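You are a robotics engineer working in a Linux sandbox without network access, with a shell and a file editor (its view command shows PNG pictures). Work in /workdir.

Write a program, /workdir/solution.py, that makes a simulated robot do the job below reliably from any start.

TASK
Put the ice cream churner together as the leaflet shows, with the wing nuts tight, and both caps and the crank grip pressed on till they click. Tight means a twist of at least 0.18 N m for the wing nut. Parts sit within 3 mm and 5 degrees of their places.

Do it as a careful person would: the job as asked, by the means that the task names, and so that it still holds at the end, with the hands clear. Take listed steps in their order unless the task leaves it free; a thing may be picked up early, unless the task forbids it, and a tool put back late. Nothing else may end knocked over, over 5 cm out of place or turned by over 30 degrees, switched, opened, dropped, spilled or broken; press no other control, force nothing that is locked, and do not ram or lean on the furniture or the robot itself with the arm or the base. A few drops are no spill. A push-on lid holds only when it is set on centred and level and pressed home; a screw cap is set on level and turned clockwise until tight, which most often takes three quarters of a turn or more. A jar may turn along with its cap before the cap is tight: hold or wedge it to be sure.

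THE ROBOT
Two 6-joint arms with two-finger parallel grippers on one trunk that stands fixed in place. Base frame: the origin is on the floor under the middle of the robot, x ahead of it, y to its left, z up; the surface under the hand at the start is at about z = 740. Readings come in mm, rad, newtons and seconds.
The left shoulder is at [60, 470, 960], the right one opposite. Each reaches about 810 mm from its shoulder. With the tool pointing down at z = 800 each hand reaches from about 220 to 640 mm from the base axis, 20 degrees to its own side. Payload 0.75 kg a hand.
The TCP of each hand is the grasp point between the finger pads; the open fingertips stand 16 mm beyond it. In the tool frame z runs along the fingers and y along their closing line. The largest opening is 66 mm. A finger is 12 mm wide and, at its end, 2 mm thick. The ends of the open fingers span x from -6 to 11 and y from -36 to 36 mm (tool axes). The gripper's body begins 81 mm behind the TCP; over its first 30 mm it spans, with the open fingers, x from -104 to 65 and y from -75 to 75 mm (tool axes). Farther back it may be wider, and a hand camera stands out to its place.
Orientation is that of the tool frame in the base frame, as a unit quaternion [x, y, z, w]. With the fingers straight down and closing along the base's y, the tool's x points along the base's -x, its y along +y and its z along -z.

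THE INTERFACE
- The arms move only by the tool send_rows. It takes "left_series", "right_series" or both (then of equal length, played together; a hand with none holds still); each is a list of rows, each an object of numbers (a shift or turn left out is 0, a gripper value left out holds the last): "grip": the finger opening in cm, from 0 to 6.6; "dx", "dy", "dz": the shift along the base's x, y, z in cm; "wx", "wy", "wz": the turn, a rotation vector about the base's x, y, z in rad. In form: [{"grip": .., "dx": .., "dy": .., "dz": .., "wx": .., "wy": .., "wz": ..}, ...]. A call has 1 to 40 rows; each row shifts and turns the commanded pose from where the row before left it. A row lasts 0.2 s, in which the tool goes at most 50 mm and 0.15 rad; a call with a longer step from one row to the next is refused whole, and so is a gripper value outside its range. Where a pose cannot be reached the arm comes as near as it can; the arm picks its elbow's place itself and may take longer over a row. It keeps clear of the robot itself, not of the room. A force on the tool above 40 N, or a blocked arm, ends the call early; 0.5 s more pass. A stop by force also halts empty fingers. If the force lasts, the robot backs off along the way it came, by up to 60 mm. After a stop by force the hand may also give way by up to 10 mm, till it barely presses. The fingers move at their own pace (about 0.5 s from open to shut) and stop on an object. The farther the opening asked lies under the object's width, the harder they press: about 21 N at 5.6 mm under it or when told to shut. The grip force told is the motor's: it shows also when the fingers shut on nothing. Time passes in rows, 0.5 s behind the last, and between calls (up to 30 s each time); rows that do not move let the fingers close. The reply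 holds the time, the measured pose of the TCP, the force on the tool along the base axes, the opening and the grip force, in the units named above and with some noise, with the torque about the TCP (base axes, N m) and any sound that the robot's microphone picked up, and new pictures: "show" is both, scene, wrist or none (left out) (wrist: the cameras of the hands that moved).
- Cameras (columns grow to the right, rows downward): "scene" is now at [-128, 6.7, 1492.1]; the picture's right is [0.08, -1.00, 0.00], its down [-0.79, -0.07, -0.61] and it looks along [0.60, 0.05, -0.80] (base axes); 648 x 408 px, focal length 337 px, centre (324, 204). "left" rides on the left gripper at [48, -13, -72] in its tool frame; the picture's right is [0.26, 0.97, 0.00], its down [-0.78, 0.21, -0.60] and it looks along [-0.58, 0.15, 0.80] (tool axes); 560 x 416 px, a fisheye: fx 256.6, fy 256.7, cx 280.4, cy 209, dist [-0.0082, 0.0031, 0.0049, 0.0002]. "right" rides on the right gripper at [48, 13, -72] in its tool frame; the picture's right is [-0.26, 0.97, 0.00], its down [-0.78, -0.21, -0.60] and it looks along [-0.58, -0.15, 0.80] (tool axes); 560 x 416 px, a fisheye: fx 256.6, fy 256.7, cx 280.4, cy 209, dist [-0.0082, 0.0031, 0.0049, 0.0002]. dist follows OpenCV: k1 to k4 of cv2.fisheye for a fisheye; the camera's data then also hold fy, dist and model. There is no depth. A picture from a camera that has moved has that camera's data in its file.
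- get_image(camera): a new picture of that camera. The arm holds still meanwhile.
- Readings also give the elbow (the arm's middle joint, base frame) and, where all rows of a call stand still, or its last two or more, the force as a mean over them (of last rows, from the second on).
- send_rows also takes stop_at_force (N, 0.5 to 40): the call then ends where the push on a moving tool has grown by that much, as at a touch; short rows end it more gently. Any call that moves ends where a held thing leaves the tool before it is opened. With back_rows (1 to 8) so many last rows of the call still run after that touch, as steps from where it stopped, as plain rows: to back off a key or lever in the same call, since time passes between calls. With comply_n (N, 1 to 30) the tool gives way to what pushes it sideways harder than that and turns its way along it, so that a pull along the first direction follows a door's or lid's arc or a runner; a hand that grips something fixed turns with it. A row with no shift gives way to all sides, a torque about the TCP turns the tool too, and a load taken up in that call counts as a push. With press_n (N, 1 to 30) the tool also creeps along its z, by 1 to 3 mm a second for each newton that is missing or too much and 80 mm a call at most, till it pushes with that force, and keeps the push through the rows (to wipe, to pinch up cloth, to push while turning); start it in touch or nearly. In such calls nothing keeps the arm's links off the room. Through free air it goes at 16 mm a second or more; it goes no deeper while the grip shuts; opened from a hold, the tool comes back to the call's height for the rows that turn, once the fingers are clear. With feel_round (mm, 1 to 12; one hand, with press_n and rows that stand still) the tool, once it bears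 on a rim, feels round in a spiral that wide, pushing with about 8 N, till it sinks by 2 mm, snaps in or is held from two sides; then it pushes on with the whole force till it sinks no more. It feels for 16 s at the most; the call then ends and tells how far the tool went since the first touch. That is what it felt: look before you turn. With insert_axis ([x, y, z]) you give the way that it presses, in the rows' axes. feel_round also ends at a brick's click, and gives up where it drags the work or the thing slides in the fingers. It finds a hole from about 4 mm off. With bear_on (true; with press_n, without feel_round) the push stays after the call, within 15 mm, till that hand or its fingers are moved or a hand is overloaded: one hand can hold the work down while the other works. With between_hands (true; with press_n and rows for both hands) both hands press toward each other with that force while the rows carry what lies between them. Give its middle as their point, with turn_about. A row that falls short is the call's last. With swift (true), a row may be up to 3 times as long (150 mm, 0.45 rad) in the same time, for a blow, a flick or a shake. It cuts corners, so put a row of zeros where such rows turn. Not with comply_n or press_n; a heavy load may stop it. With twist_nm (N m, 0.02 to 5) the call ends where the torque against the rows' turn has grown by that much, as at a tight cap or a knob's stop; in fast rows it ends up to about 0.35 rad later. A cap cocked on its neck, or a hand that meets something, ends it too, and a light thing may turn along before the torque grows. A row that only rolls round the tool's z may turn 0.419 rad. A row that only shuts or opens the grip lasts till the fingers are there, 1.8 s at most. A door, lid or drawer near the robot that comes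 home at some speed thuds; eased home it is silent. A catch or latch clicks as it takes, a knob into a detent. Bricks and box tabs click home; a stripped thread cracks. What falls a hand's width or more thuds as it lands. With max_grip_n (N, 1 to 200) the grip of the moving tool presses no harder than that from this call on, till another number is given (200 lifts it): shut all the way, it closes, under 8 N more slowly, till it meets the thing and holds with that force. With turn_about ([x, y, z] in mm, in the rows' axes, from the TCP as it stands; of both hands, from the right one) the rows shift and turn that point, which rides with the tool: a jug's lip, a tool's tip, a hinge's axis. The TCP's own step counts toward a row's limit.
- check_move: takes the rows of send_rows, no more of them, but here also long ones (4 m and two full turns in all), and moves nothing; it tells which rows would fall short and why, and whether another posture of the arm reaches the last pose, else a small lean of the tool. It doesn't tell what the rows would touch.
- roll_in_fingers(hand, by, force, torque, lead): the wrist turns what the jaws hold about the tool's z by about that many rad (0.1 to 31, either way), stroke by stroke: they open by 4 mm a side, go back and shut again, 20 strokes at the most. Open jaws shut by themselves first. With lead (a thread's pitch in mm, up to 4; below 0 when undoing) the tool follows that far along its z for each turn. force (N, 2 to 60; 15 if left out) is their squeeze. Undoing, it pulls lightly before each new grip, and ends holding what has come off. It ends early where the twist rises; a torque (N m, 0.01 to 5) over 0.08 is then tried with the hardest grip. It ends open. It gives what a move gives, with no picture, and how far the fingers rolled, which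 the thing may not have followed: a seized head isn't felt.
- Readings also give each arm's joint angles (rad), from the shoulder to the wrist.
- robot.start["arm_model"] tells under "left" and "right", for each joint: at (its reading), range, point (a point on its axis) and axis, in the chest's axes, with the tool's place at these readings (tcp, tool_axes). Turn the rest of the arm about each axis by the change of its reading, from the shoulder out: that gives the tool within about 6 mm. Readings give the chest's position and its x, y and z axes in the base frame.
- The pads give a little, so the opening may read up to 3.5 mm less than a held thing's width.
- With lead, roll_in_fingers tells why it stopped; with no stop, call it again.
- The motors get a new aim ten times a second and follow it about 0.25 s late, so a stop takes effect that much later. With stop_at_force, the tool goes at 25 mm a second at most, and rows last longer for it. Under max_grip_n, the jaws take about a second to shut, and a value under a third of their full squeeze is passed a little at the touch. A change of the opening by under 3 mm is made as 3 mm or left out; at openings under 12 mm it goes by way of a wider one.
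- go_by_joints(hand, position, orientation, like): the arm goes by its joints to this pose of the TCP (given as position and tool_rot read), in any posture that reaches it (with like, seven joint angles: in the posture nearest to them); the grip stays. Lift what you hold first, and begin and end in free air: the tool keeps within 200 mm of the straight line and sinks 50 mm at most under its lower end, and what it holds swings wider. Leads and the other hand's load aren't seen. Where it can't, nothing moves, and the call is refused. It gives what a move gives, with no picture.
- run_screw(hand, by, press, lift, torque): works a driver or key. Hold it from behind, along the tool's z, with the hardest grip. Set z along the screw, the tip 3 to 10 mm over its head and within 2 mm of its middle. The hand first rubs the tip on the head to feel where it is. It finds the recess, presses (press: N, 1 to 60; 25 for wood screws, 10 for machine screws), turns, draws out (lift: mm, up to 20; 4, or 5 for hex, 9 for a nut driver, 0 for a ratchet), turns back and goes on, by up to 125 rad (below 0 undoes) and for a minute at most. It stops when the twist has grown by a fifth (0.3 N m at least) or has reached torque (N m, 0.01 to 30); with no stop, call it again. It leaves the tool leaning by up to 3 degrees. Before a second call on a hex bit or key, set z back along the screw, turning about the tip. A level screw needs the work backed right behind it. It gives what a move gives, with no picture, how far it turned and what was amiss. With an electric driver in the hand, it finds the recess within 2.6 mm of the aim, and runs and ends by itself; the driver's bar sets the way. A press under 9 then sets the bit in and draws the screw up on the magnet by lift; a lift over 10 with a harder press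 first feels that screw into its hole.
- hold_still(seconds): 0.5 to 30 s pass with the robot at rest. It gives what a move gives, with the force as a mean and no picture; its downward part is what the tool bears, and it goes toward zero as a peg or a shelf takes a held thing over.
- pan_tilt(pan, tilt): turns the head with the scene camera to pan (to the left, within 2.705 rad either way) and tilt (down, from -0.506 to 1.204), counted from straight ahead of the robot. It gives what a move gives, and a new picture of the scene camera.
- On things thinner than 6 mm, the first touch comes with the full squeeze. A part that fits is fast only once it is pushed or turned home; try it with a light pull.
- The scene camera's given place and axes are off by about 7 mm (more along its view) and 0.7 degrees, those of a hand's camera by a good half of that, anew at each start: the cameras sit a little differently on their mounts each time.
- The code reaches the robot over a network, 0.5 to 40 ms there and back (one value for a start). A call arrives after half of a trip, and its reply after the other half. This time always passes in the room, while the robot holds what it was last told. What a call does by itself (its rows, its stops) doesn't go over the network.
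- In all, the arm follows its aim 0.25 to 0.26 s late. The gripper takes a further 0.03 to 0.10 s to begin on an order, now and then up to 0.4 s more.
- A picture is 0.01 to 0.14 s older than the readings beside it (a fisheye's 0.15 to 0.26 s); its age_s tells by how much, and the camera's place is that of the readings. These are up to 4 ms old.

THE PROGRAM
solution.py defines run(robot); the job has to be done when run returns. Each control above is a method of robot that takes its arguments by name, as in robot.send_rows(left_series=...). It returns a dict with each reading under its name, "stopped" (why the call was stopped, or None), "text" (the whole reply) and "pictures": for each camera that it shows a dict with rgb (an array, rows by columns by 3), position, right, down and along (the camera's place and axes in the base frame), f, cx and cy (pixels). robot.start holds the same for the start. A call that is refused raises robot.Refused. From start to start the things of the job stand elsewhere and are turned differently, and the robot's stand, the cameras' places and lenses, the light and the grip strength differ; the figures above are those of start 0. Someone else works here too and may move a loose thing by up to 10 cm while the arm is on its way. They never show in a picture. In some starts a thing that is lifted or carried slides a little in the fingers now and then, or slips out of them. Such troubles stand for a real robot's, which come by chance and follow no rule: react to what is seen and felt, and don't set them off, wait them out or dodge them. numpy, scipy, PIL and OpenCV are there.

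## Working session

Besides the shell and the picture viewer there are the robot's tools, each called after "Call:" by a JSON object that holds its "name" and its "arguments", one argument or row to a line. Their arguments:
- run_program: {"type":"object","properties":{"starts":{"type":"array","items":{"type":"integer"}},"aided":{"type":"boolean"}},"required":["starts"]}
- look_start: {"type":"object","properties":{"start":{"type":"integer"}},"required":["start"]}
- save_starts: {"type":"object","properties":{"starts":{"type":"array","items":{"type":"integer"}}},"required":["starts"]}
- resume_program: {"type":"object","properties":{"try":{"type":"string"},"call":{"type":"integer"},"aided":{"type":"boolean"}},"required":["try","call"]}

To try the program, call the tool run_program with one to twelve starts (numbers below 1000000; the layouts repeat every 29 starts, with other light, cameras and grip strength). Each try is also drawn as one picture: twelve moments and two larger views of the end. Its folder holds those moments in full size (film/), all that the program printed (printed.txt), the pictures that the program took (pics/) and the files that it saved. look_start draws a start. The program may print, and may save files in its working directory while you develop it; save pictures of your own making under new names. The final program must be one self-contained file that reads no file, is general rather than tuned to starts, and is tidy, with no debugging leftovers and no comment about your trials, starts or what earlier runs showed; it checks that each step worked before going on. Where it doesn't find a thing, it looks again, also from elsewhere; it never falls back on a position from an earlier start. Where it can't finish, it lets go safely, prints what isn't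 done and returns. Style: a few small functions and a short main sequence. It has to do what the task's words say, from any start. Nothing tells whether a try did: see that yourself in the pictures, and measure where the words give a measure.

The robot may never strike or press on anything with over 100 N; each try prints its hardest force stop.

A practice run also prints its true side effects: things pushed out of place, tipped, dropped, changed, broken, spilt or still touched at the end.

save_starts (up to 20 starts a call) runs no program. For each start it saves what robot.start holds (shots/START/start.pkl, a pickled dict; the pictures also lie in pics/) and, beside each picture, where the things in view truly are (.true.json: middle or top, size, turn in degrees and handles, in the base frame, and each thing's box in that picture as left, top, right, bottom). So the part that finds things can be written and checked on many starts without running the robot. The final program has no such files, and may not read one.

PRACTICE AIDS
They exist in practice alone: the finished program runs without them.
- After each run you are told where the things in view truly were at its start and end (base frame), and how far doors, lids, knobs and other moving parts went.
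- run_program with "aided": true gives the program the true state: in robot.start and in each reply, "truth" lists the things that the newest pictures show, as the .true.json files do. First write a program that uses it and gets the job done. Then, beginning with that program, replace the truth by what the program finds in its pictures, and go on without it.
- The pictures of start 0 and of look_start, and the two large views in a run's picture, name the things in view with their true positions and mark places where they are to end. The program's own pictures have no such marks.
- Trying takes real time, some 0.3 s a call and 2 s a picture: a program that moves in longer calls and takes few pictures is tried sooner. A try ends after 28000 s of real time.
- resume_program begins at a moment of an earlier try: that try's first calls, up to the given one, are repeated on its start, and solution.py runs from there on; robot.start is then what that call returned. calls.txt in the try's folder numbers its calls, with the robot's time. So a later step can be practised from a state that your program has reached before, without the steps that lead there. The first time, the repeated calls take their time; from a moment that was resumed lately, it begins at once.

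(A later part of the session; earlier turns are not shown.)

View /workdir/runs/042_start56/film.png

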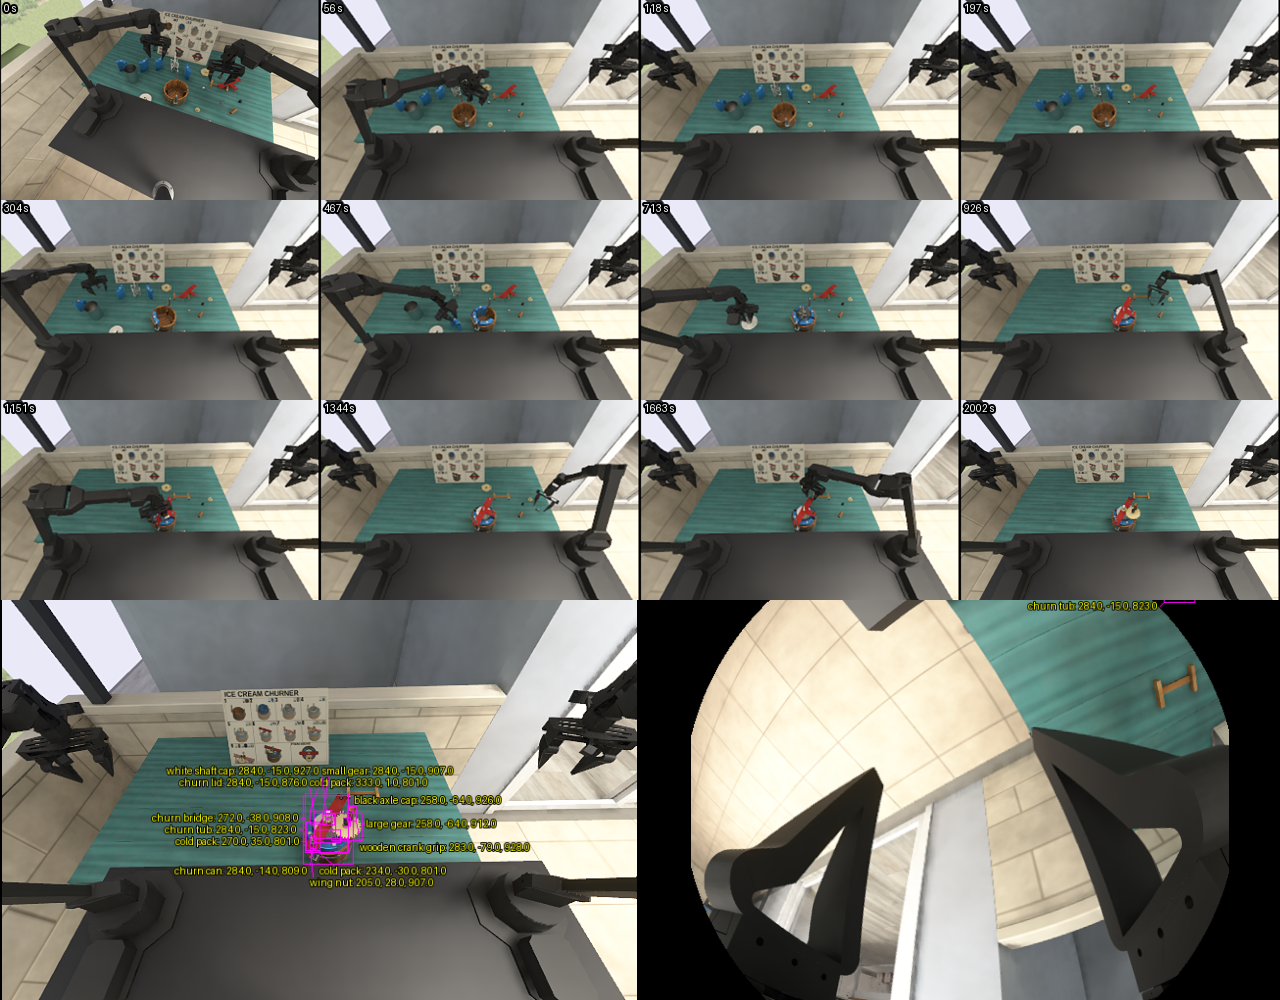

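```bash
cd /workdir && wc -l src/*.py
```

```text
  171 src/arm.py
  261 src/bench.py
  120 src/fit.py
   91 src/geom.py
   34 src/hand.py
  337 src/job.py
   57 src/kine.py
   61 src/parts.py
  258 src/plan.py
  158 src/shapes.py
  187 src/things.py
  113 src/tune.py
  109 src/view.py
 1957 total
```

```bash
cd /workdir && cat src/job.py
```

```text
from bench import *


# ---------------------------------------------------------------- the churner

NUT_SEAT, NUT_REST = POST_TOP + 8, 5.7  # the height of a tight nut, and how much higher a loose one rests on its stud
Seat = namedtuple("Seat", "base at turns entries twist asides", defaults=(0, (0, 0, 0)))
SEATS = {  # on what a part sits and where, in how many turns, the heights at which it enters, its play about z, and
    # how far along its x it has most room at each entry
    "pack": Seat("tub", (0, 0, TUB_FLOOR), 4, (78, 57, 6), 0.04, (-1.5, 2, 1)),
    "can": Seat("tub", (0, 0, TUB_FLOOR), 24, (96,)), "dasher": Seat("can", (0, 0, 4.3), 4, (110,)),
    "lid": Seat("can", (0, 0, 109), 24, (66, 36, 6)), "bridge": Seat("tub", (0, 0, POST_TOP), 2, (38, 16, 7)),
    "nut": Seat("tub", (POST, 0, NUT_SEAT), 4, ()), "small gear": Seat("bridge", (0, 0, 8), 4, (30, 17), 0.1),
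    "large gear": Seat("bridge", (*AXLE, 9), 1, (29, 7), 0.03), "grip": Seat("large gear", (*CRANK, 8), 24, (20,)),
    "black cap": Seat("bridge", (*AXLE, 30), 24, (8,)), "white cap": Seat("bridge", (0, 0, 29), 24, (9,))}
NOWHERE = np.zeros((0, 4, 4))
CLICKING = ("grip", "black cap", "white cap")
BY_THE_HUB = frame((PINCH[0], 0, 20.5), Y * np.pi)
PECKS = np.r_[[(0, 0, 0), (0, 0, 1), (0, 0, -1)], np.c_[circle(2, 5), [0, 2, -2, 1, -1]]]


def levelled(pose):
    return upright(*pose[:2, 3], yaw_of(pose), pose[2, 3])


def base_pose(bench, kind):
    base = levelled(bench.all(SEATS[kind].base)[0].pose)
    return frame(base[:3, 3], bench.all("tub")[0].pose[:3, :3]) if kind == "dasher" else base


def seats(bench, kind):
    """The poses in which a part of that kind may yet be seated."""
    base, seat = base_pose(bench, kind), SEATS[kind]
    local = [frame(seat.at) @ turn @ turned(Z, np.pi / 4 * (kind == "pack")) for turn in quarters(seat.turns)]
    if kind == "nut":
        local += [turned(Z, np.pi) @ pose for pose in local]
    taken = [thing.middle for thing in bench.all(kind) if thing.seated]
    return np.array([base @ pose for pose in local
                     if all(norm(apply(base @ pose, SHAPES[kind].middle) - middle) > 30 for middle in taken)])


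def survey(bench, arm, tool):
    """Looks at the churner from both sides of a tool pose and from above it, and gives the views."""
    tool, views = bench.above(arm, tool), []
    for side in (1, -1, 0):
        q = arm.angles(bench.above(arm, frame(tool[:3, :3] @ (-20 * abs(side), 60 * side, 0) * (1, 1, 0)) @ tool, 0))
        if leeway(q) > 0.03 or not side:
            bench.travel(arm, q)
            views.append(bench.look(arm))
    if not bench.track_churner(views):
        raise Lost("the churner is not where it was")
    return views


def sight(bench, arm, seat):
    """Looks at the seat for the held part, and gives its corrected pose."""
    kind = arm.held.kind
    local = inv(base_pose(bench, kind)) @ seat
    if not bench.refit(survey(bench, arm, seat @ arm.hold), bench.all(SEATS[kind].base)[0], 1.5, 0.02):
        raise Lost(f"the {SEATS[kind].base} is not where it was")
    return base_pose(bench, kind) @ local


def offset(arm, seat):
    """The step from a seat to where the held thing is."""
    return gap(seat, arm.tool @ inv(arm.hold))


def poise(bench, arm, seat, height):
    """Brings the held thing to rest exactly above its seat, and once more if it has slid in the fingers."""
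    if abs(offset(arm, seat)[2] - height) > 16:
        arm.slide(raised(seat, height + 10) @ arm.hold)
    for _ in range(2):
        arm.alight(raised(seat, height) @ arm.hold)
        bench.look(arm)
        trace("  over", height, offset(arm, seat) * DEG)
        if norm(offset(arm, raised(seat, height))[:3] * (1, 1, 0.5)) < 1.6:
            return


def sink(arm, seat, height):
    """Lowers the held thing by stages to a height above its seat, with a push where it sticks; tells if it got there."""
    start = offset(arm, seat)[2]
    for stage in np.linspace(start, height, int(abs(start - height) / 25) + 2)[1:]:
        arm.slide(raised(seat, stage) @ arm.hold, pace=6)
        trace("  sink", stage, offset(arm, seat) * DEG, arm.reply[arm.side + "_wrist_force"])
        if offset(arm, seat)[2] > stage + 3.5 and arm.held.kind != "pack":
            arm.press(raised(seat, offset(arm, seat)[2] - 1) @ arm.hold, 10)
            trace("  push", offset(arm, seat) * DEG)
        if offset(arm, seat)[2] > stage + 4:
            return False
    return True


def enter(bench, arm, seat, number):
    """Gets the held thing past an entry, pecking round about if it is held up there, and gives the seat as met."""
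    fitting = SEATS[arm.held.kind]
    entry, aside = fitting.entries[number], fitting.asides[number]
    for i, (x, y, turn) in enumerate(PECKS):
        met = seat @ turned(Z, turn * fitting.twist)
        tried = frame((x, y, 0)) @ met @ frame(X * aside)
        if i or not number or aside > 1:
            poise(bench, arm, tried, entry + 4)
        if sink(arm, tried, max(entry - 9, 1)):
            return met
    raise Trouble(f"the {arm.held.kind} does not go in")


def sink_home(bench, arm, seat):
    """Lowers the held thing onto its seat, and tells if a picture shows it there."""
    sink(arm, seat, -0.5)
    bench.look(arm)
    trace("  home", offset(arm, seat) * DEG)
    return offset(arm, seat)[2] < 3 and norm(offset(arm, seat)[:2]) < 5 and norm(offset(arm, seat)[3:5]) < 0.1


def click(arm, seat):
    """Presses the held thing down, ever harder, and tells if it has clicked."""
    def clicked():
        return "snap" in arm.heard or "click" in arm.heard

    for force in (14, 20, 26, 32, 36):
        if arm.held and not clicked():
            with suppress(Lost):
                arm.press(raised(seat, offset(arm, seat)[2] - 1) @ arm.hold, force)
            trace("  press", force, offset(arm, seat) * DEG, arm.heard, arm.stopped)
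    return clicked()


def start_nut(bench, arm, seat):
    """Sets the held nut on its stud and turns it till it has taken the thread."""
    for peck in PECKS[[0, 0, 3]]:
        if lean_of(arm.hold @ inv(BY_THE_HUB)) > 0.1 or arm.hold[2, 3] > BY_THE_HUB[2, 3] + 4:
            raise Trouble("the nut has slid in the fingers")
        poise(bench, arm, nudged(seat, np.r_[peck[:2], 0, 0, 0, 0]), 12)
        arm.slide(raised(seat, 3) @ arm.hold, pace=6)
        hold, axis = arm.hold, inv(arm.hold)[:3, 3]
        arm.roll(4.5, axis, twist_nm=0.3)
        bench.look(arm, *[turned(Z, -lag) @ hold for lag in (0.25, 0.5)])
        trace("  started", offset(arm, seat) * DEG, lean_of(arm.held.pose) * 57.3, arm.stopped)
        if 2 < offset(arm, seat)[2] < NUT_REST + 1.7:
            return seat @ frame(Z * (NUT_REST - 0.6), Z * yaw_of(inv(seat) @ arm.held.pose))
        arm.slide(raised(arm.tool, 3))
        arm.roll(-2.8 - arm.aim[5], axis, twist_nm=0.15)
        arm.slide(raised(arm.tool, 8))
        bench.look(arm, hold)
    raise Trouble("the nut does not take")


def hub_grasp(arm, nut):
    """The tool pose that takes a nut on its stud by the hub, clear of the bridge, with half a turn left to go."""
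    pose = upright(*nut.pose[:2, 3], yaw_of(nut.pose), max(nut.pose[2, 3], TABLE + NUT_SEAT + 1))
    return pose @ turned(Z, np.pi * np.round((1.35 + arm.angles(pose @ BY_THE_HUB)[5]) / np.pi)) @ BY_THE_HUB


def spot_nut(bench, views, nut):
    """Corrects where a nut stands on its stud and how it is turned."""
    height = nut.pose[2, 3]
    if not bench.refit(views, nut, 1.2, 0.3):
        nut.seated = False
        raise Lost("the nut is not on its stud")
    nut.pose = upright(*nut.pose[:2, 3], yaw_of(nut.pose), height)


def stroke(bench, arm, nut):
    """Looks how a nut stands on its stud, gives it up to half a turn, and tells if it is tight."""
    axis, expected = inv(BY_THE_HUB)[:3, 3], nut.middle
    arm.roll(arm.angles(hub_grasp(arm, nut))[5] - arm.aim[5], axis)
    view = arm.look()
    if not bench.track_churner([view]) or norm(nut.middle - expected) > 8:
        raise Trouble("the churner has shifted")
    spot_nut(bench, [view], nut)
    arm.grip(25)
    arm.alight(hub_grasp(arm, nut), 1.5, 3)
    arm.grip(0)
    trace("  hub", arm.opening, gap(hub_grasp(arm, nut), arm.tool) * DEG)
    if not 9 < arm.opening < 18:
        raise Trouble("the fingers missed the nut")
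    start = arm.q[5]
    arm.roll(1.6 - arm.aim[5], axis, twist_nm=0.22)
    trace("  stroke", start, arm.q[5], arm.opening, arm.reply[arm.side + "_moment"][2], nut.pose[2, 3] - TABLE - NUT_SEAT)
    if arm.stopped:
        arm.roll(0.8, axis, 0.04, twist_nm=0.25)
        trace("  proof", arm.q[5], arm.reply[arm.side + "_moment"][2], arm.stopped)
        nut.tight = bool(arm.stopped) and arm.opening > 9
    turn = arm.q[5] - start
    nut.pose = upright(*nut.pose[:2, 3], yaw_of(nut.pose) - turn, max(nut.pose[2, 3] - turn / 6.3, TABLE + NUT_SEAT))
    arm.grip(48)
    arm.slide(raised(arm.tool, 12))
    return nut.tight


def tighten(bench, nut):
    """Screws a started nut down with the nearer hand."""
    arm = bench.nearest_arm(nut)
    views, tub, bridge = survey(bench, arm, hub_grasp(arm, nut)), bench.all("tub")[0], bench.all("bridge")[0]
    nut.pose[:2, 3] = apply(tub.pose, X * POST * np.sign(apply(inv(tub.pose), nut.middle)[0]))[:2]
    bench.refit(views, bridge, 1, 0.01)
    spot_nut(bench, views, nut)
    arm.grip(48)
    bench.hover(arm, hub_grasp(arm, nut))
    arm.slide(raised(hub_grasp(arm, nut), 12))
    any(stroke(bench, arm, nut) for _ in range(18))
    bench.release(arm)
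    bridge.pose = levelled(bridge.pose)
    bench.track_churner([arm.look()])


def insert(bench, arm, seat):
    """Brings the held part home on its seat, lets go of it and checks that it sits there."""
    if arm.held.kind == "nut":
        seat = seat @ turned(Z, arm.angles(seat @ arm.hold)[5] + 2.4)
    thing, seat, arm.heard = arm.held, sight(bench, arm, seat), ""
    if thing.kind == "large gear":
        seat = seat @ turned(Z, -wrap(yaw_of(inv(seat) @ bench.all("small gear")[0].pose), np.pi / 6) * 12 / 32)
    for number in range(len(SEATS[thing.kind].entries)):
        seat = enter(bench, arm, seat, number)
    if thing.kind == "nut":
        seat = start_nut(bench, arm, seat)
    elif thing.kind in CLICKING:
        arm.slide(seat @ arm.hold, pace=6)
        if not click(arm, seat):
            raise Lost(f"the {thing.kind} does not click")
    elif not any(sink_home(bench, arm, seat) for _ in range(2)):
        raise Trouble(f"the {thing.kind} does not go home")
    thing.seated = True
    bench.release(arm)
    thing.pose, view = seat, arm.look()
    bench.track_churner([view])
    if not bench.refit([view], thing, 1.5, 0.2 if thing.kind == "nut" else 0.05) and thing.kind not in CLICKING:
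        thing.seated = bench.refit(survey(bench, arm, arm.tool), thing, 1.5, 0.1)
    if not thing.seated:
        raise Lost(f"the {thing.kind} did not stay in its seat")


def carry(bench, things, goals, reserved=()):
    """Takes one of the things to a goal, or to a spot on the way there."""
    thing, way = min(((t, route(bench.arms, bench.table, t, bench.others(t), goals, reserved)) for t in things),
                     key=lambda pair: pair[1].cost)
    trace("carry", bench.robot.n, thing.kind, way.arm.side, way.cost, thing.middle)
    if way.cost == np.inf:
        near = [t for t in bench.others(thing) if t.movable and norm(t.middle[:2] - thing.middle[:2]) < 160]
        if not near or not len(goals):
            raise Lost(f"there is no way to take the {thing.kind}")
        return carry(bench, near, NOWHERE, churner_at(upright(*thing.middle[:2])))
    bench.pick(way.arm, thing, way.grasp)
    place = best_place(way.arm, thing, way.arm.hold, way.arm.opening + 11, bench.relief(thing), way)
    if place is None:
        raise Trouble(f"the {thing.kind} sits askew in the fingers")
    if place < len(goals):
        insert(bench, way.arm, goals[place])
    else:
        bench.set_down(way.arm, way.places[place])


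def place_tub(bench):
    """Makes one move toward having the tub where both arms reach it, and tells if it is there."""
    tub = bench.all("tub")[0]
    site, blockers = work_site(bench.arms, bench.table, tub, bench.others(tub), 3 + bench.drags ** 2)
    trace("site", site[:2, 3], yaw_of(site), [t.kind for t in blockers])
    if blockers:
        lane = [Thing("tub", nudged(tub.pose, gap(tub.pose, site) * k / 4)) for k in range(1, 4)]
        carry(bench, blockers, NOWHERE, lane + churner_at(site))
    elif norm(gap(tub.pose, site)) > 1:
        bench.drag(tub, site)
    else:
        return True


def search_churner(bench, kind):
    """Looks for a missing part in the seats that are free for it and on the way down to them; tells if it is there."""
    tub, finds = bench.all("tub")[0], []
    arm = bench.nearest_arm(tub)
    heading = np.arctan2(*(tub.middle - shoulder(arm.side))[1::-1])
    views = survey(bench, arm, tool_pose(tub.middle + Z * 80, heading))
    for seat in {tuple(np.round(apply(seat, SHAPES[kind].middle))): seat for seat in seats(bench, kind)}.values():
        for thing in (Thing(kind, raised(seat, height)) for height in (0, 5, *SEATS[kind].entries)):
            if bench.refit(views, thing, 3, 0.2) and thing.score > thing.least + 0.1:
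                finds.append((thing, norm(thing.middle - apply(seat, thing.shape.middle))))
    if finds:
        thing, distance = max(finds, key=lambda pair: pair[0].score)
        orient(views, thing, solids(bench.things))
        thing.seated = kind not in CLICKING and distance < 3 and lean_of(thing.pose) < 0.1
        bench.things.append(thing)
        trace("  fished", kind, thing.score, distance, lean_of(thing.pose), thing.seated)
    return bool(finds)


def recover(bench, kind):
    """Finds anew whatever is no longer where it was thought to be."""
    tub = bench.all("tub")[0]
    aloft = [t for t in bench.all(kind) if t.movable and norm(t.middle[:2] - tub.middle[:2]) < 120]
    bench.things = [thing for thing in bench.things if thing not in aloft]
    if not aloft or not search_churner(bench, kind):
        bench.take_stock()


def fit_parts(bench, kind):
    """Makes one move toward having all parts of a kind fitted, and tells if they are."""
    if len(bench.all(kind)) < KINDS[kind].count and not search_churner(bench, kind):
        raise Lost(f"the {kind} is not to be seen")
    left = [thing for thing in bench.all(kind) if not thing.done]
    started = [thing for thing in left if kind == "nut" and thing.pose[2, 3] > TABLE + NUT_SEAT - 4]
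    if started:
        started[0].seated = True
        tighten(bench, started[0])
    elif left:
        carry(bench, left, seats(bench, kind))
    return not left


def persist(bench, kind):
    """Makes move after move till a step of the leaflet is done, and picks up the pieces after each trouble."""
    lost = False
    for _ in range(30 if kind in ("tub", "pack", "nut") else 14):
        try:
            if lost:
                recover(bench, kind)
            lost = False
            keep(bench)  # DEV
            if place_tub(bench) if kind == "tub" else fit_parts(bench, kind):
                return True
        except Trouble as trouble:
            print(f"Trying again: {trouble}.")
            lost = isinstance(trouble, Lost)
            bench.clear_hands()
    return False


def run(robot):
    bench, steps = Bench(robot), ["tub", *SEATS]
    if bench.learn() or bench.all("tub"):
        watch(bench)  # DEV
        while steps and persist(bench, steps[0]):
            steps.pop(0)
        bench.withdraw()
    print(f"Not done: {', '.join(steps)}." if steps else "The churner is put together.")
```

```bash
cd /workdir && cat src/bench.py src/arm.py
```

```text
from plan import *
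from tune import *


# ---------------------------------------------------------------- handling things

LIFT = np.array([0, -1, 0, 0, 1, 0])
DEG = np.repeat([1, 57.3], 3)  # DEV


def trace(*words):  # DEV
    print(*[np.round(w, 2) if isinstance(w, (float, np.ndarray, np.floating)) else w for w in words], flush=True)  # DEV


class Bench:
    """The two arms, the table and the things on it, as far as they are known."""

    def __init__(self, robot):
        self.robot, self.arms = robot, [Arm(robot, side) for side in SIDES]
        self.things, self.clues, self.table, self.head, self.rounds, self.drags = [], [], None, None, 0, 0

    def learn(self):
        """Looks the table over, up to three times, and tells if all the parts are found."""
        views = []
        for self.rounds in range(3):
            with suppress(Trouble):
                scene, more = tour(self.robot, self.arms, Arm.glide, self.rounds)
                views = views[-len(more):] + more
                self.table, self.things = understand(self.arms, scene, views)
                self.head = scene.pose
            if all(len(self.all(kind)) == KINDS[kind].count for kind in KINDS if kind != "rest"):
                return True
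        return False

    def all(self, kind):
        return [thing for thing in self.things if thing.kind == kind]

    def others(self, thing):
        return [other for other in self.things if other is not thing]

    def nearest_arm(self, thing):
        return min(self.arms, key=lambda arm: norm(shoulder(arm.side) - thing.middle))

    def relief(self, but=None):
        return Relief(self.table, self.others(but))

    def take_stock(self):
        """Looks the whole table over again, and finds anew whatever is no longer where it was."""
        self.rounds += 1
        scene, views = tour(self.robot, self.arms, self.travel, self.rounds)
        scene.pose, self.table.bare = self.head, np.maximum(self.table.bare, Table(views).bare)
        tub = find([scene] + views, self.table, "tub", [], [STANDING]) or self.all("tub")[0]
        turn = wrap(yaw_of(tub.pose) - yaw_of(self.all("tub")[0].pose), np.pi)
        hint = upright(*tub.pose[:2, 3], yaw_of(self.all("tub")[0].pose) + turn)
        if not self.track_churner(best_views(views, tub, 4), hint):
            raise Lost("the tub is not to be seen")
        kept = [t for t in self.things
                if t.seated or t.kind == "tub" or settle(views, t, self.things, 2, 0.05) > t.least + 0.03]
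        trace("stock", [(t.kind, float(round(t.score, 2))) for t in self.things if not t.seated and t.kind != "tub"])
        views, self.clues = views + self.clues, []
        self.things = find_all([scene] + views, self.table, KINDS, list(kept), fallen=True)
        for thing in self.things[len(kept):]:
            orient(best_views(views, thing, 6), thing, solids(self.things, thing))
            trace("  found", thing.kind, thing.score, thing.middle, lean_of(thing.pose))

    def bulk(self, arm):
        """Points all over the hand and what it holds, in the tool's frame."""
        load = apply(inv(arm.hold), arm.held.shape.points[::9]) if arm.held else np.zeros((0, 3))
        return np.r_[BODY, finger_points(arm.opening)[0], load]

    def above(self, arm, tool, least=25):
        """The pose straight above a tool pose in which the hand is clear of everything near it."""
        return raised(tool, max(least, 14 - self.relief(arm.held).room(carried(tool, self.bulk(arm)), 20)))

    def travel(self, arm, goal):
        """Goes to a posture, as high as it takes to pass over everything, with the other arm out of the way."""
        for other in self.arms:
            if other is not arm and abs(other.q - other.home()).max() > 0.2 and abs(goal - arm.home()).max() > 0.2:
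                self.travel(other, other.home())
        relief, bulk, goal = self.relief(arm.held), self.bulk(arm), np.clip(goal, LOWEST, HIGHEST)

        def room(lift):
            path = np.linspace(arm.q, goal, 30) + LIFT * lift
            return relief.room(carried(np.array([arm.pose(q) for q in path]), bulk), 20).min()

        lift = next((lift for lift in np.arange(0, 0.6, 0.04) if room(lift) > 8 + 60 * min(lift, 0.2)), 0.6)
        stops = [np.clip(q + LIFT * lift, LOWEST, HIGHEST) for q in (arm.q, goal)]
        arm.glide(*stops * bool(lift), goal)

    def hover(self, arm, tool, least=25):
        self.travel(arm, arm.angles(self.above(arm, tool, least)))

    def rise(self, arm):
        arm.slide(self.above(arm, arm.tool))

    def look(self, arm, *holds):
        """Takes a picture, measures in it how the held thing sits in the fingers, and blanks that thing out."""
        view = arm.look()
        if arm.held:
            self.measure_hold(arm, view, [arm.hold, *holds])
            for solid in arm.held.shape.solids:
                view.cover(apply(arm.held.pose, solid.ends[:, 0]), 3)
        return view

    def measure_hold(self, arm, view, holds):
        thing, fits = arm.held, []
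        near = [t for t in self.others(thing) if norm(t.middle - view.tool[:3, 3]) < 170]
        for doubt in (1, 3):
            for pose in (view.tool @ inv(hold) for hold in holds):
                spread = np.kron(np.eye(2), view.tool[:3, :3]) @ np.diag([2, 1, 2, 0.06, 0.1, 0.06]) * doubt
                spread = about(apply(view.tool, PINCH) - pose[:3, 3]) @ spread
                fits.append(Fit(view, thing.shape, pose, spread, solids(near)))
            best = max(fits, key=lambda fit: fit.score)
            if best.score > 0.55:
                break
        trace("  hold", self.robot.n, best.score, gap(view.tool @ inv(holds[0]), best.pose) * DEG, arm.opening)
        if best.score < thing.least:
            raise Lost(f"the {thing.kind} is not seen in the fingers")
        thing.pose = best.pose
        if thing.kind == "nut" and arm.opening > 25:  # held by its tips, it may be set down as if its wings lay level
            thing.pose = best.pose @ turned(Z, wrap(yaw_of(inv(best.pose) @ view.tool @ turned(Z, np.pi / 2)), np.pi))
        orient([view], thing)
        arm.hold = inv(thing.pose) @ view.tool

    def refit(self, views, thing, shift=3.0, swing=0.08):
        """Corrects the pose of a thing by close views, and tells whether they show it."""
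        spread = np.c_[thing.freedom(shift, swing), camera_spread(views[0], thing.pose, 0.6, 0.002)]
        around = solids([t for t in self.things if all(t is not arm.held for arm in self.arms)], thing)
        turns = quarters(8)[:4] if thing.kind == "nut" and lean_of(thing.pose) < 0.7 and swing > 0.15 else [STANDING]
        fit = max((Fit(views, thing.shape, thing.pose @ turn, spread, around) for turn in turns),
                  key=lambda fit: fit.score)
        trace("  see", self.robot.n, thing.kind, fit.score, gap(thing.pose, fit.pose) * DEG)
        if fit.score > thing.least:
            thing.pose, thing.score = fit.pose, fit.score
        return fit.score > thing.least

    def track_churner(self, views, *hints):
        """Corrects the pose of the tub and of all the parts seated in it, and tells whether the views show it."""
        tub = self.all("tub")[0]
        parts = [thing for thing in self.things if thing.seated or thing is tub]
        group = Shape(*[Placed(solid, inv(tub.pose) @ t.pose) for t in parts for solid in t.shape.solids], spacing=3)
        fits = []
        for pose, doubt in [(tub.pose, 1), (tub.pose, 3)] + [(hint, 2) for hint in hints]:
            if not any(fit.score > 0.48 for fit in fits):
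                spread = np.c_[tub.freedom(4, 0.06) * doubt, camera_spread(views[0], pose, 0.3, 0.001)]
                fits.append(Fit(views, group, pose, spread))
        best = max(fits, key=lambda fit: fit.score)
        trace("  churner", best.score, gap(tub.pose, best.pose) * DEG, len(fits))
        if best.score < 0.28:
            return False
        shift = upright(*best.pose[:2, 3], yaw_of(best.pose)) @ inv(tub.pose)
        for part in parts:
            part.pose = shift @ part.pose
        return True

    def miss(self, thing, view, how):
        """Gives a thing up as lost, and keeps the view that failed to show it as a clue."""
        self.things, self.clues = self.others(thing) if thing.movable else self.things, [view]
        raise Lost(f"the {thing.kind} {how}")

    def seize(self, arm, thing, grasp):
        """Looks at a thing from close by and shuts the fingers on it."""
        grasps = grasps_for(thing.kind)
        arm.grip(OPEN)
        self.hover(arm, thing.pose @ grasps.poses[grasp], 35)
        view, expected = arm.look(), thing.pose
        if not self.refit([view], thing) and not self.refit([view], thing, 8, 0.25):
            self.miss(thing, view, "is not where it was")
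        orient([view], thing, solids(self.things, thing))
        thing.square_up()
        if norm(gap(expected, thing.pose) * np.repeat([1, 40], 3)) > 8:
            raise Trouble(f"the {thing.kind} lies otherwise than thought")
        tool, width = thing.pose @ grasps.poses[grasp], grasps.widths[grasp]
        if thing.kind == "nut" and lean_of(thing.pose) > 0.7:
            tool = raised(tool, TABLE - 0.5 - apply(tool, finger_points(width)[0])[:, 2].min())
        opening = min(grasps.openings[grasp] + 8, OPEN)
        if self.relief().room(carried(tool, finger_points(opening)[0]), 3) < -0.5:
            opening = grasps.openings[grasp]
        arm.grip(opening)
        arm.alight(raised(tool, 24), 2, 2)
        arm.slide(raised(tool, 10))
        arm.alight(tool, 1.2)
        miss = gap(tool, arm.tool)  # DEV
        arm.grip(0)
        trace("  shut", arm.opening, grasps.widths[grasp], miss[:3], arm.reply[arm.side + "_grip_force"])
        if not max(width - 4.5, 0.5) < arm.opening < width + 4 + 20 * grasps.askew[grasp]:
            arm.grip(opening)
            raise Trouble(f"the fingers missed the {thing.kind}")
        arm.held, arm.hold, thing.origin = thing, inv(thing.pose) @ arm.tool, thing.pose

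    def pick(self, arm, thing, grasp):
        self.seize(arm, thing, grasp)
        self.rise(arm)
        self.look(arm, grasps_for(thing.kind).squared[grasp])

    def release(self, arm):
        if arm.held:
            arm.held.pose, arm.held = arm.tool @ inv(arm.hold), None
        arm.grip(arm.opening + 11)
        self.rise(arm)
        arm.grip(OPEN)

    def lay(self, arm, pose):
        thing, tool = arm.held, pose @ arm.hold
        arm.slide(raised(tool, 12))
        arm.alight(raised(tool, 1.5), 2)
        arm.slide(raised(tool, -2))
        self.release(arm)
        if lean_of(pose) < 0.7 and thing.kind != "bridge":
            thing.pose = upright(*thing.pose[:2, 3], yaw_of(thing.pose))

    def set_down(self, arm, pose):
        """Stands the held thing on the table."""
        thing = arm.held
        self.hover(arm, pose @ arm.hold)
        self.look(arm)
        self.lay(arm, pose)
        if not self.refit([view := arm.look()], thing, 3, 0.2):
            self.miss(thing, view, "did not stay as it was set down")

    def clear_hands(self):
        """Puts back what the hands still hold, and lifts them clear."""
        for arm in self.arms:
            if arm.opening < 0.5:
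                arm.held = None
            if arm.held and arm.held.kind != "tub":
                with suppress(Trouble):
                    self.rise(arm)
                    self.hover(arm, arm.held.origin @ arm.hold)
                    self.lay(arm, arm.held.origin)
            if arm.held or arm.opening < OPEN - 2:
                with suppress(Trouble):
                    self.release(arm)

    def withdraw(self):
        self.clear_hands()
        for arm in self.arms:
            with suppress(Trouble):
                self.travel(arm, arm.home())

    def drag(self, tub, site):
        """Slides the tub toward a site by its wall, as far as one hold reaches."""
        grasps, relief = grasps_for("tub"), self.relief(tub)
        stages = np.array([nudged(tub.pose, gap(tub.pose, site) * share) for share in np.linspace(0, 1, 11)])
        own = grasps.own_costs(self.table, tub.pose, grasps.poses)
        costs = np.maximum.accumulate(grasps.efforts(self.arms, stages, grasps.poses, own, relief))
        rolls = np.stack([arm.angles(stages[:, None] @ grasps.poses)[..., 5] for arm in self.arms], 1)
        costs[abs(rolls - rolls[0]) > 3] = np.inf
        costs = costs - 1.0 * np.arange(11)[:, None, None]
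        last, arm, grasp = np.unravel_index(costs.argmin(), costs.shape)
        trace("drag", last, arm, costs.min() + last)
        arm, self.drags = self.arms[arm], self.drags + 1
        self.seize(arm, tub, grasp)
        start, step = tub.pose, gap(tub.pose, stages[last])
        count = int(max(norm(step[:3]) / 9, norm(step[3:]) / 0.06)) + 2
        arm.follow([arm.angles(nudged(start, step * share) @ arm.hold) for share in eased(count)])
        trace("  dragged", gap(stages[last] @ arm.hold, arm.tool))
        self.release(arm)
        tub.pose = upright(*tub.pose[:2, 3], yaw_of(tub.pose))
        if not self.refit([arm.look()], tub, 6, 0.15):
            raise Lost("the tub did not follow the hand")
from fit import *
from hand import *


# ---------------------------------------------------------------- one arm

STICKING = np.array([4.4, 11, 8, 3.5, 1.5, 6.5]) * 1e-3
STIFFNESS = np.array([70, 250, 230, 45, 70, 30]) * 1e3
OPEN = 66.0


class Trouble(Exception):
    """A step did not go as planned, and has to be begun anew."""


class Lost(Trouble):
    """Something may no longer be where it was thought to be."""


def read_joints(reply, side):
    """The joint angles, sharpened with the finer reading of the tool's place."""
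    q = np.array(reply[side + "_joint angles"])[[0, 1, 3, 4, 5, 6]]
    q = q * np.where([1, 0, 0, 1, 0, 1], -SIDES[side], 1)
    tool = frame(reply[side + "_position"], Rotation.from_quat(reply[side + "_tool_rot"]).as_matrix())
    weights = np.repeat([20, 1700], 3)
    system = np.r_[jacobian(side, q) * weights[:, None], np.eye(6) * 1500]
    return q + np.linalg.lstsq(system, np.r_[gap(forward(side, q), tool) * weights, np.zeros(6)], rcond=None)[0]


def eased(count):
    return (1 - np.cos(np.arange(1, count + 1) * np.pi / count)) / 2


class Arm:
    """Moves one arm by its true tool pose, making up for its joints' offsets, sag and friction."""

    def __init__(self, robot, side):
        self.robot, self.side = robot, side
        self.mount, self.trim, self.held, self.hold = camera_mount(side), np.zeros(6), None, None
        self.heard = ""
        self.correct(np.zeros(12))
        self.note(robot.start)
        self.resync()

    def correct(self, errors):
        """Takes on the offsets of the six joints and the step by which the arm's base is off."""
        self.errors, self.offsets = errors, errors[:6]
        self.base = nudged(frame(shoulder(self.side)), errors[6:]) @ frame(-shoulder(self.side))

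    def note(self, reply):
        self.reply, self.q, self.opening = reply, read_joints(reply, self.side), reply[self.side + "_opening"]
        self.stopped = reply.get("stopped") or ("out of reach" if "out of reach" in reply["text"] else None)
        self.heard += reply["text"].partition("heard:")[2]
        if self.stopped:
            self.aim, self.synced = self.q, False
            self.held = None if "left the tool" in self.stopped else self.held

    def resync(self):
        """Makes the commanded pose a known one again."""
        self.aim, self.synced = self.q + self.sag(self.q), True
        tool = forward(self.side, self.aim)
        with suppress(self.robot.Refused):
            self.note(self.robot.go_by_joints(hand=self.side, position=list(tool[:3, 3]),
                                              orientation=list(Rotation.from_matrix(tool[:3, :3]).as_quat())))

    def pose(self, q):
        return self.base @ forward(self.side, q + self.offsets)

    def angles(self, tools):
        return backward(self.side, inv(self.base) @ tools) - self.offsets

    @property
    def tool(self):
        return self.pose(self.q)

    def sag(self, q):
        reach = UPPER[2] * np.sin(q[1]) + UPPER[0] * np.cos(q[1])
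        return self.trim - np.array([0, 10 + reach / 20, 10, 0, 3, 0]) * 1e-3

    def send(self, aims, grip=None, **options):
        rows = []
        for start, end in zip([self.aim, *aims], aims):
            pace = np.linalg.norm((jacobian(self.side, (start + end) / 2) @ (end - start)).reshape(2, 3), axis=1)
            count = int((pace / (40, 0.13 if (end - start)[:5].any() else 0.41)).max()) + 1
            poses = [forward(self.side, q) for q in np.linspace(start, end, count + 1)]
            rows += [dict(zip(("dx", "dy", "dz", "wx", "wy", "wz"), gap(a, b) * np.repeat([0.1, 1], 3)))
                     for a, b in zip(poses, poses[1:])]
        if grip is not None:
            rows[0] = {**rows[0], "grip": np.clip(grip, 0, OPEN) / 10}
        self.aim = aims[-1]
        for start in range(0, len(rows), 40):
            self.note(self.robot.send_rows(**{self.side + "_series": rows[start:start + 40]}, **options))
            if self.stopped and "torque grew" not in self.stopped:
                raise Lost(self.stopped)

    def follow(self, path, **options):
        """Goes through the postures, leading each joint by its friction, and ends with the joints slack."""
        aims, at, way = [], self.q, np.zeros(6)
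        for q in path:
            moves = abs(q - at) > 3e-3
            way, at = np.where(moves, np.sign(q - at), way), np.where(moves, q, at)
            aims.append(q + self.sag(q) + way * STICKING)
        self.send(aims + [aims[-1], path[-1] + self.sag(path[-1])], **options)

    def alight(self, tool, within=0.8, tries=4):
        """Comes down exactly on a tool pose: every joint arrives moving, so that its friction is known."""
        goal = self.angles(tool)
        moves = jacobian(self.side, goal + self.offsets)[:3]
        rise = np.array([5, 0, -8, 0, 0, 6]) * 1e-3
        rise[[1, 3, 4]] = np.linalg.solve(moves[:, [1, 3, 4]], 8 * Z - moves @ rise)
        lead = np.sign(rise) * STICKING
        for _ in range(tries):
            end = goal + self.sag(goal) - lead
            self.send([end + (rise + 2 * lead) * share for share in (1.3, 1.3, 0.9, 0.6, 0.35, 0.2, 0.1, 0)])
            miss = gap(self.tool, tool)
            if miss[2] < -4 and self.reply[self.side + "_wrist_force"][2] > 15:
                raise Lost("the hand is held up")
            self.trim += np.clip(goal - self.q, -0.015, 0.015) * 0.5
            if norm(miss[:3] * (1, 1, 0.4)) < within:
                return

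    def glide(self, *goals):
        """Goes by the joints from posture to posture."""
        if not self.synced:
            self.resync()
        path = []
        for start, goal in zip((self.q, *goals), goals):
            poses = [forward(self.side, q) for q in np.linspace(start, goal, 9)]
            steps = np.array([gap(a, b) for a, b in zip(poses, poses[1:])]).reshape(8, 2, 3)
            count = int((np.linalg.norm(steps, axis=2) * 8 / (24, 0.075)).max()) + 2
            path += [start + (goal - start) * share for share in eased(count)]
        self.follow(path)

    def slide(self, tool, pace=12.0, **options):
        """Goes straight to a tool pose, by about pace mm a row."""
        start = self.tool
        step = gap(start, tool)
        count = int(max(norm(step[:3]) / pace, norm(step[3:]) / 0.06)) + 1
        self.follow([self.angles(nudged(start, step * share)) for share in eased(count)], **options)

    def press(self, tool, force):
        """Pushes straight down at a tool pose, then eases off."""
        q = self.angles(tool)
        rest, push = q + self.sag(q), -jacobian(self.side, q + self.offsets)[2] * force / STIFFNESS
        self.send([rest + push * share for share in (0.15, 0.3, 0.45, 0.6, 0.75, 0.9, 1, 1, 1, 1, 0.7, 0.4, 0.15)])

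    def roll(self, angle, pivot, pace=0.125, **options):
        """Turns the last joint, while the first and the fifth keep a point of the upright tool in its place."""
        aims = self.aim + np.outer(np.linspace(0, angle, int(abs(angle) / pace) + 2), np.eye(6)[5])
        drift = np.array([apply(forward(self.side, q), pivot)[:2] for q in aims])
        aims[:, [0, 4]] -= (drift - drift[0]) @ np.linalg.inv(jacobian(self.side, self.aim)[:2, [0, 4]]).T
        self.send(list(aims[1:]), **options)

    def grip(self, opening, **options):
        self.send([self.aim] * 2, grip=opening, **options)

    def look(self):
        self.send([self.aim], show="wrist")
        view = View(self.reply["pictures"][self.side], self.tool @ self.mount)
        mask_fingers(view, self.mount, self.opening)
        view.arm, view.q, view.tool = self, self.q, self.tool
        return view

    def over(self, heading, radius, height, tilt=0.0, roll=0.0, aside=0.0):
        """The posture that holds the tool so far out from the shoulder; headings count away from the middle."""
        s = SIDES[self.side]
        at = (*(shoulder(self.side)[:2] + polar(radius, heading * s)), height)
        return self.angles(tool_pose(at, (heading + aside) * s, tilt, roll * s))

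    def home(self):
        return self.over(0.3, 260, 1080)
```

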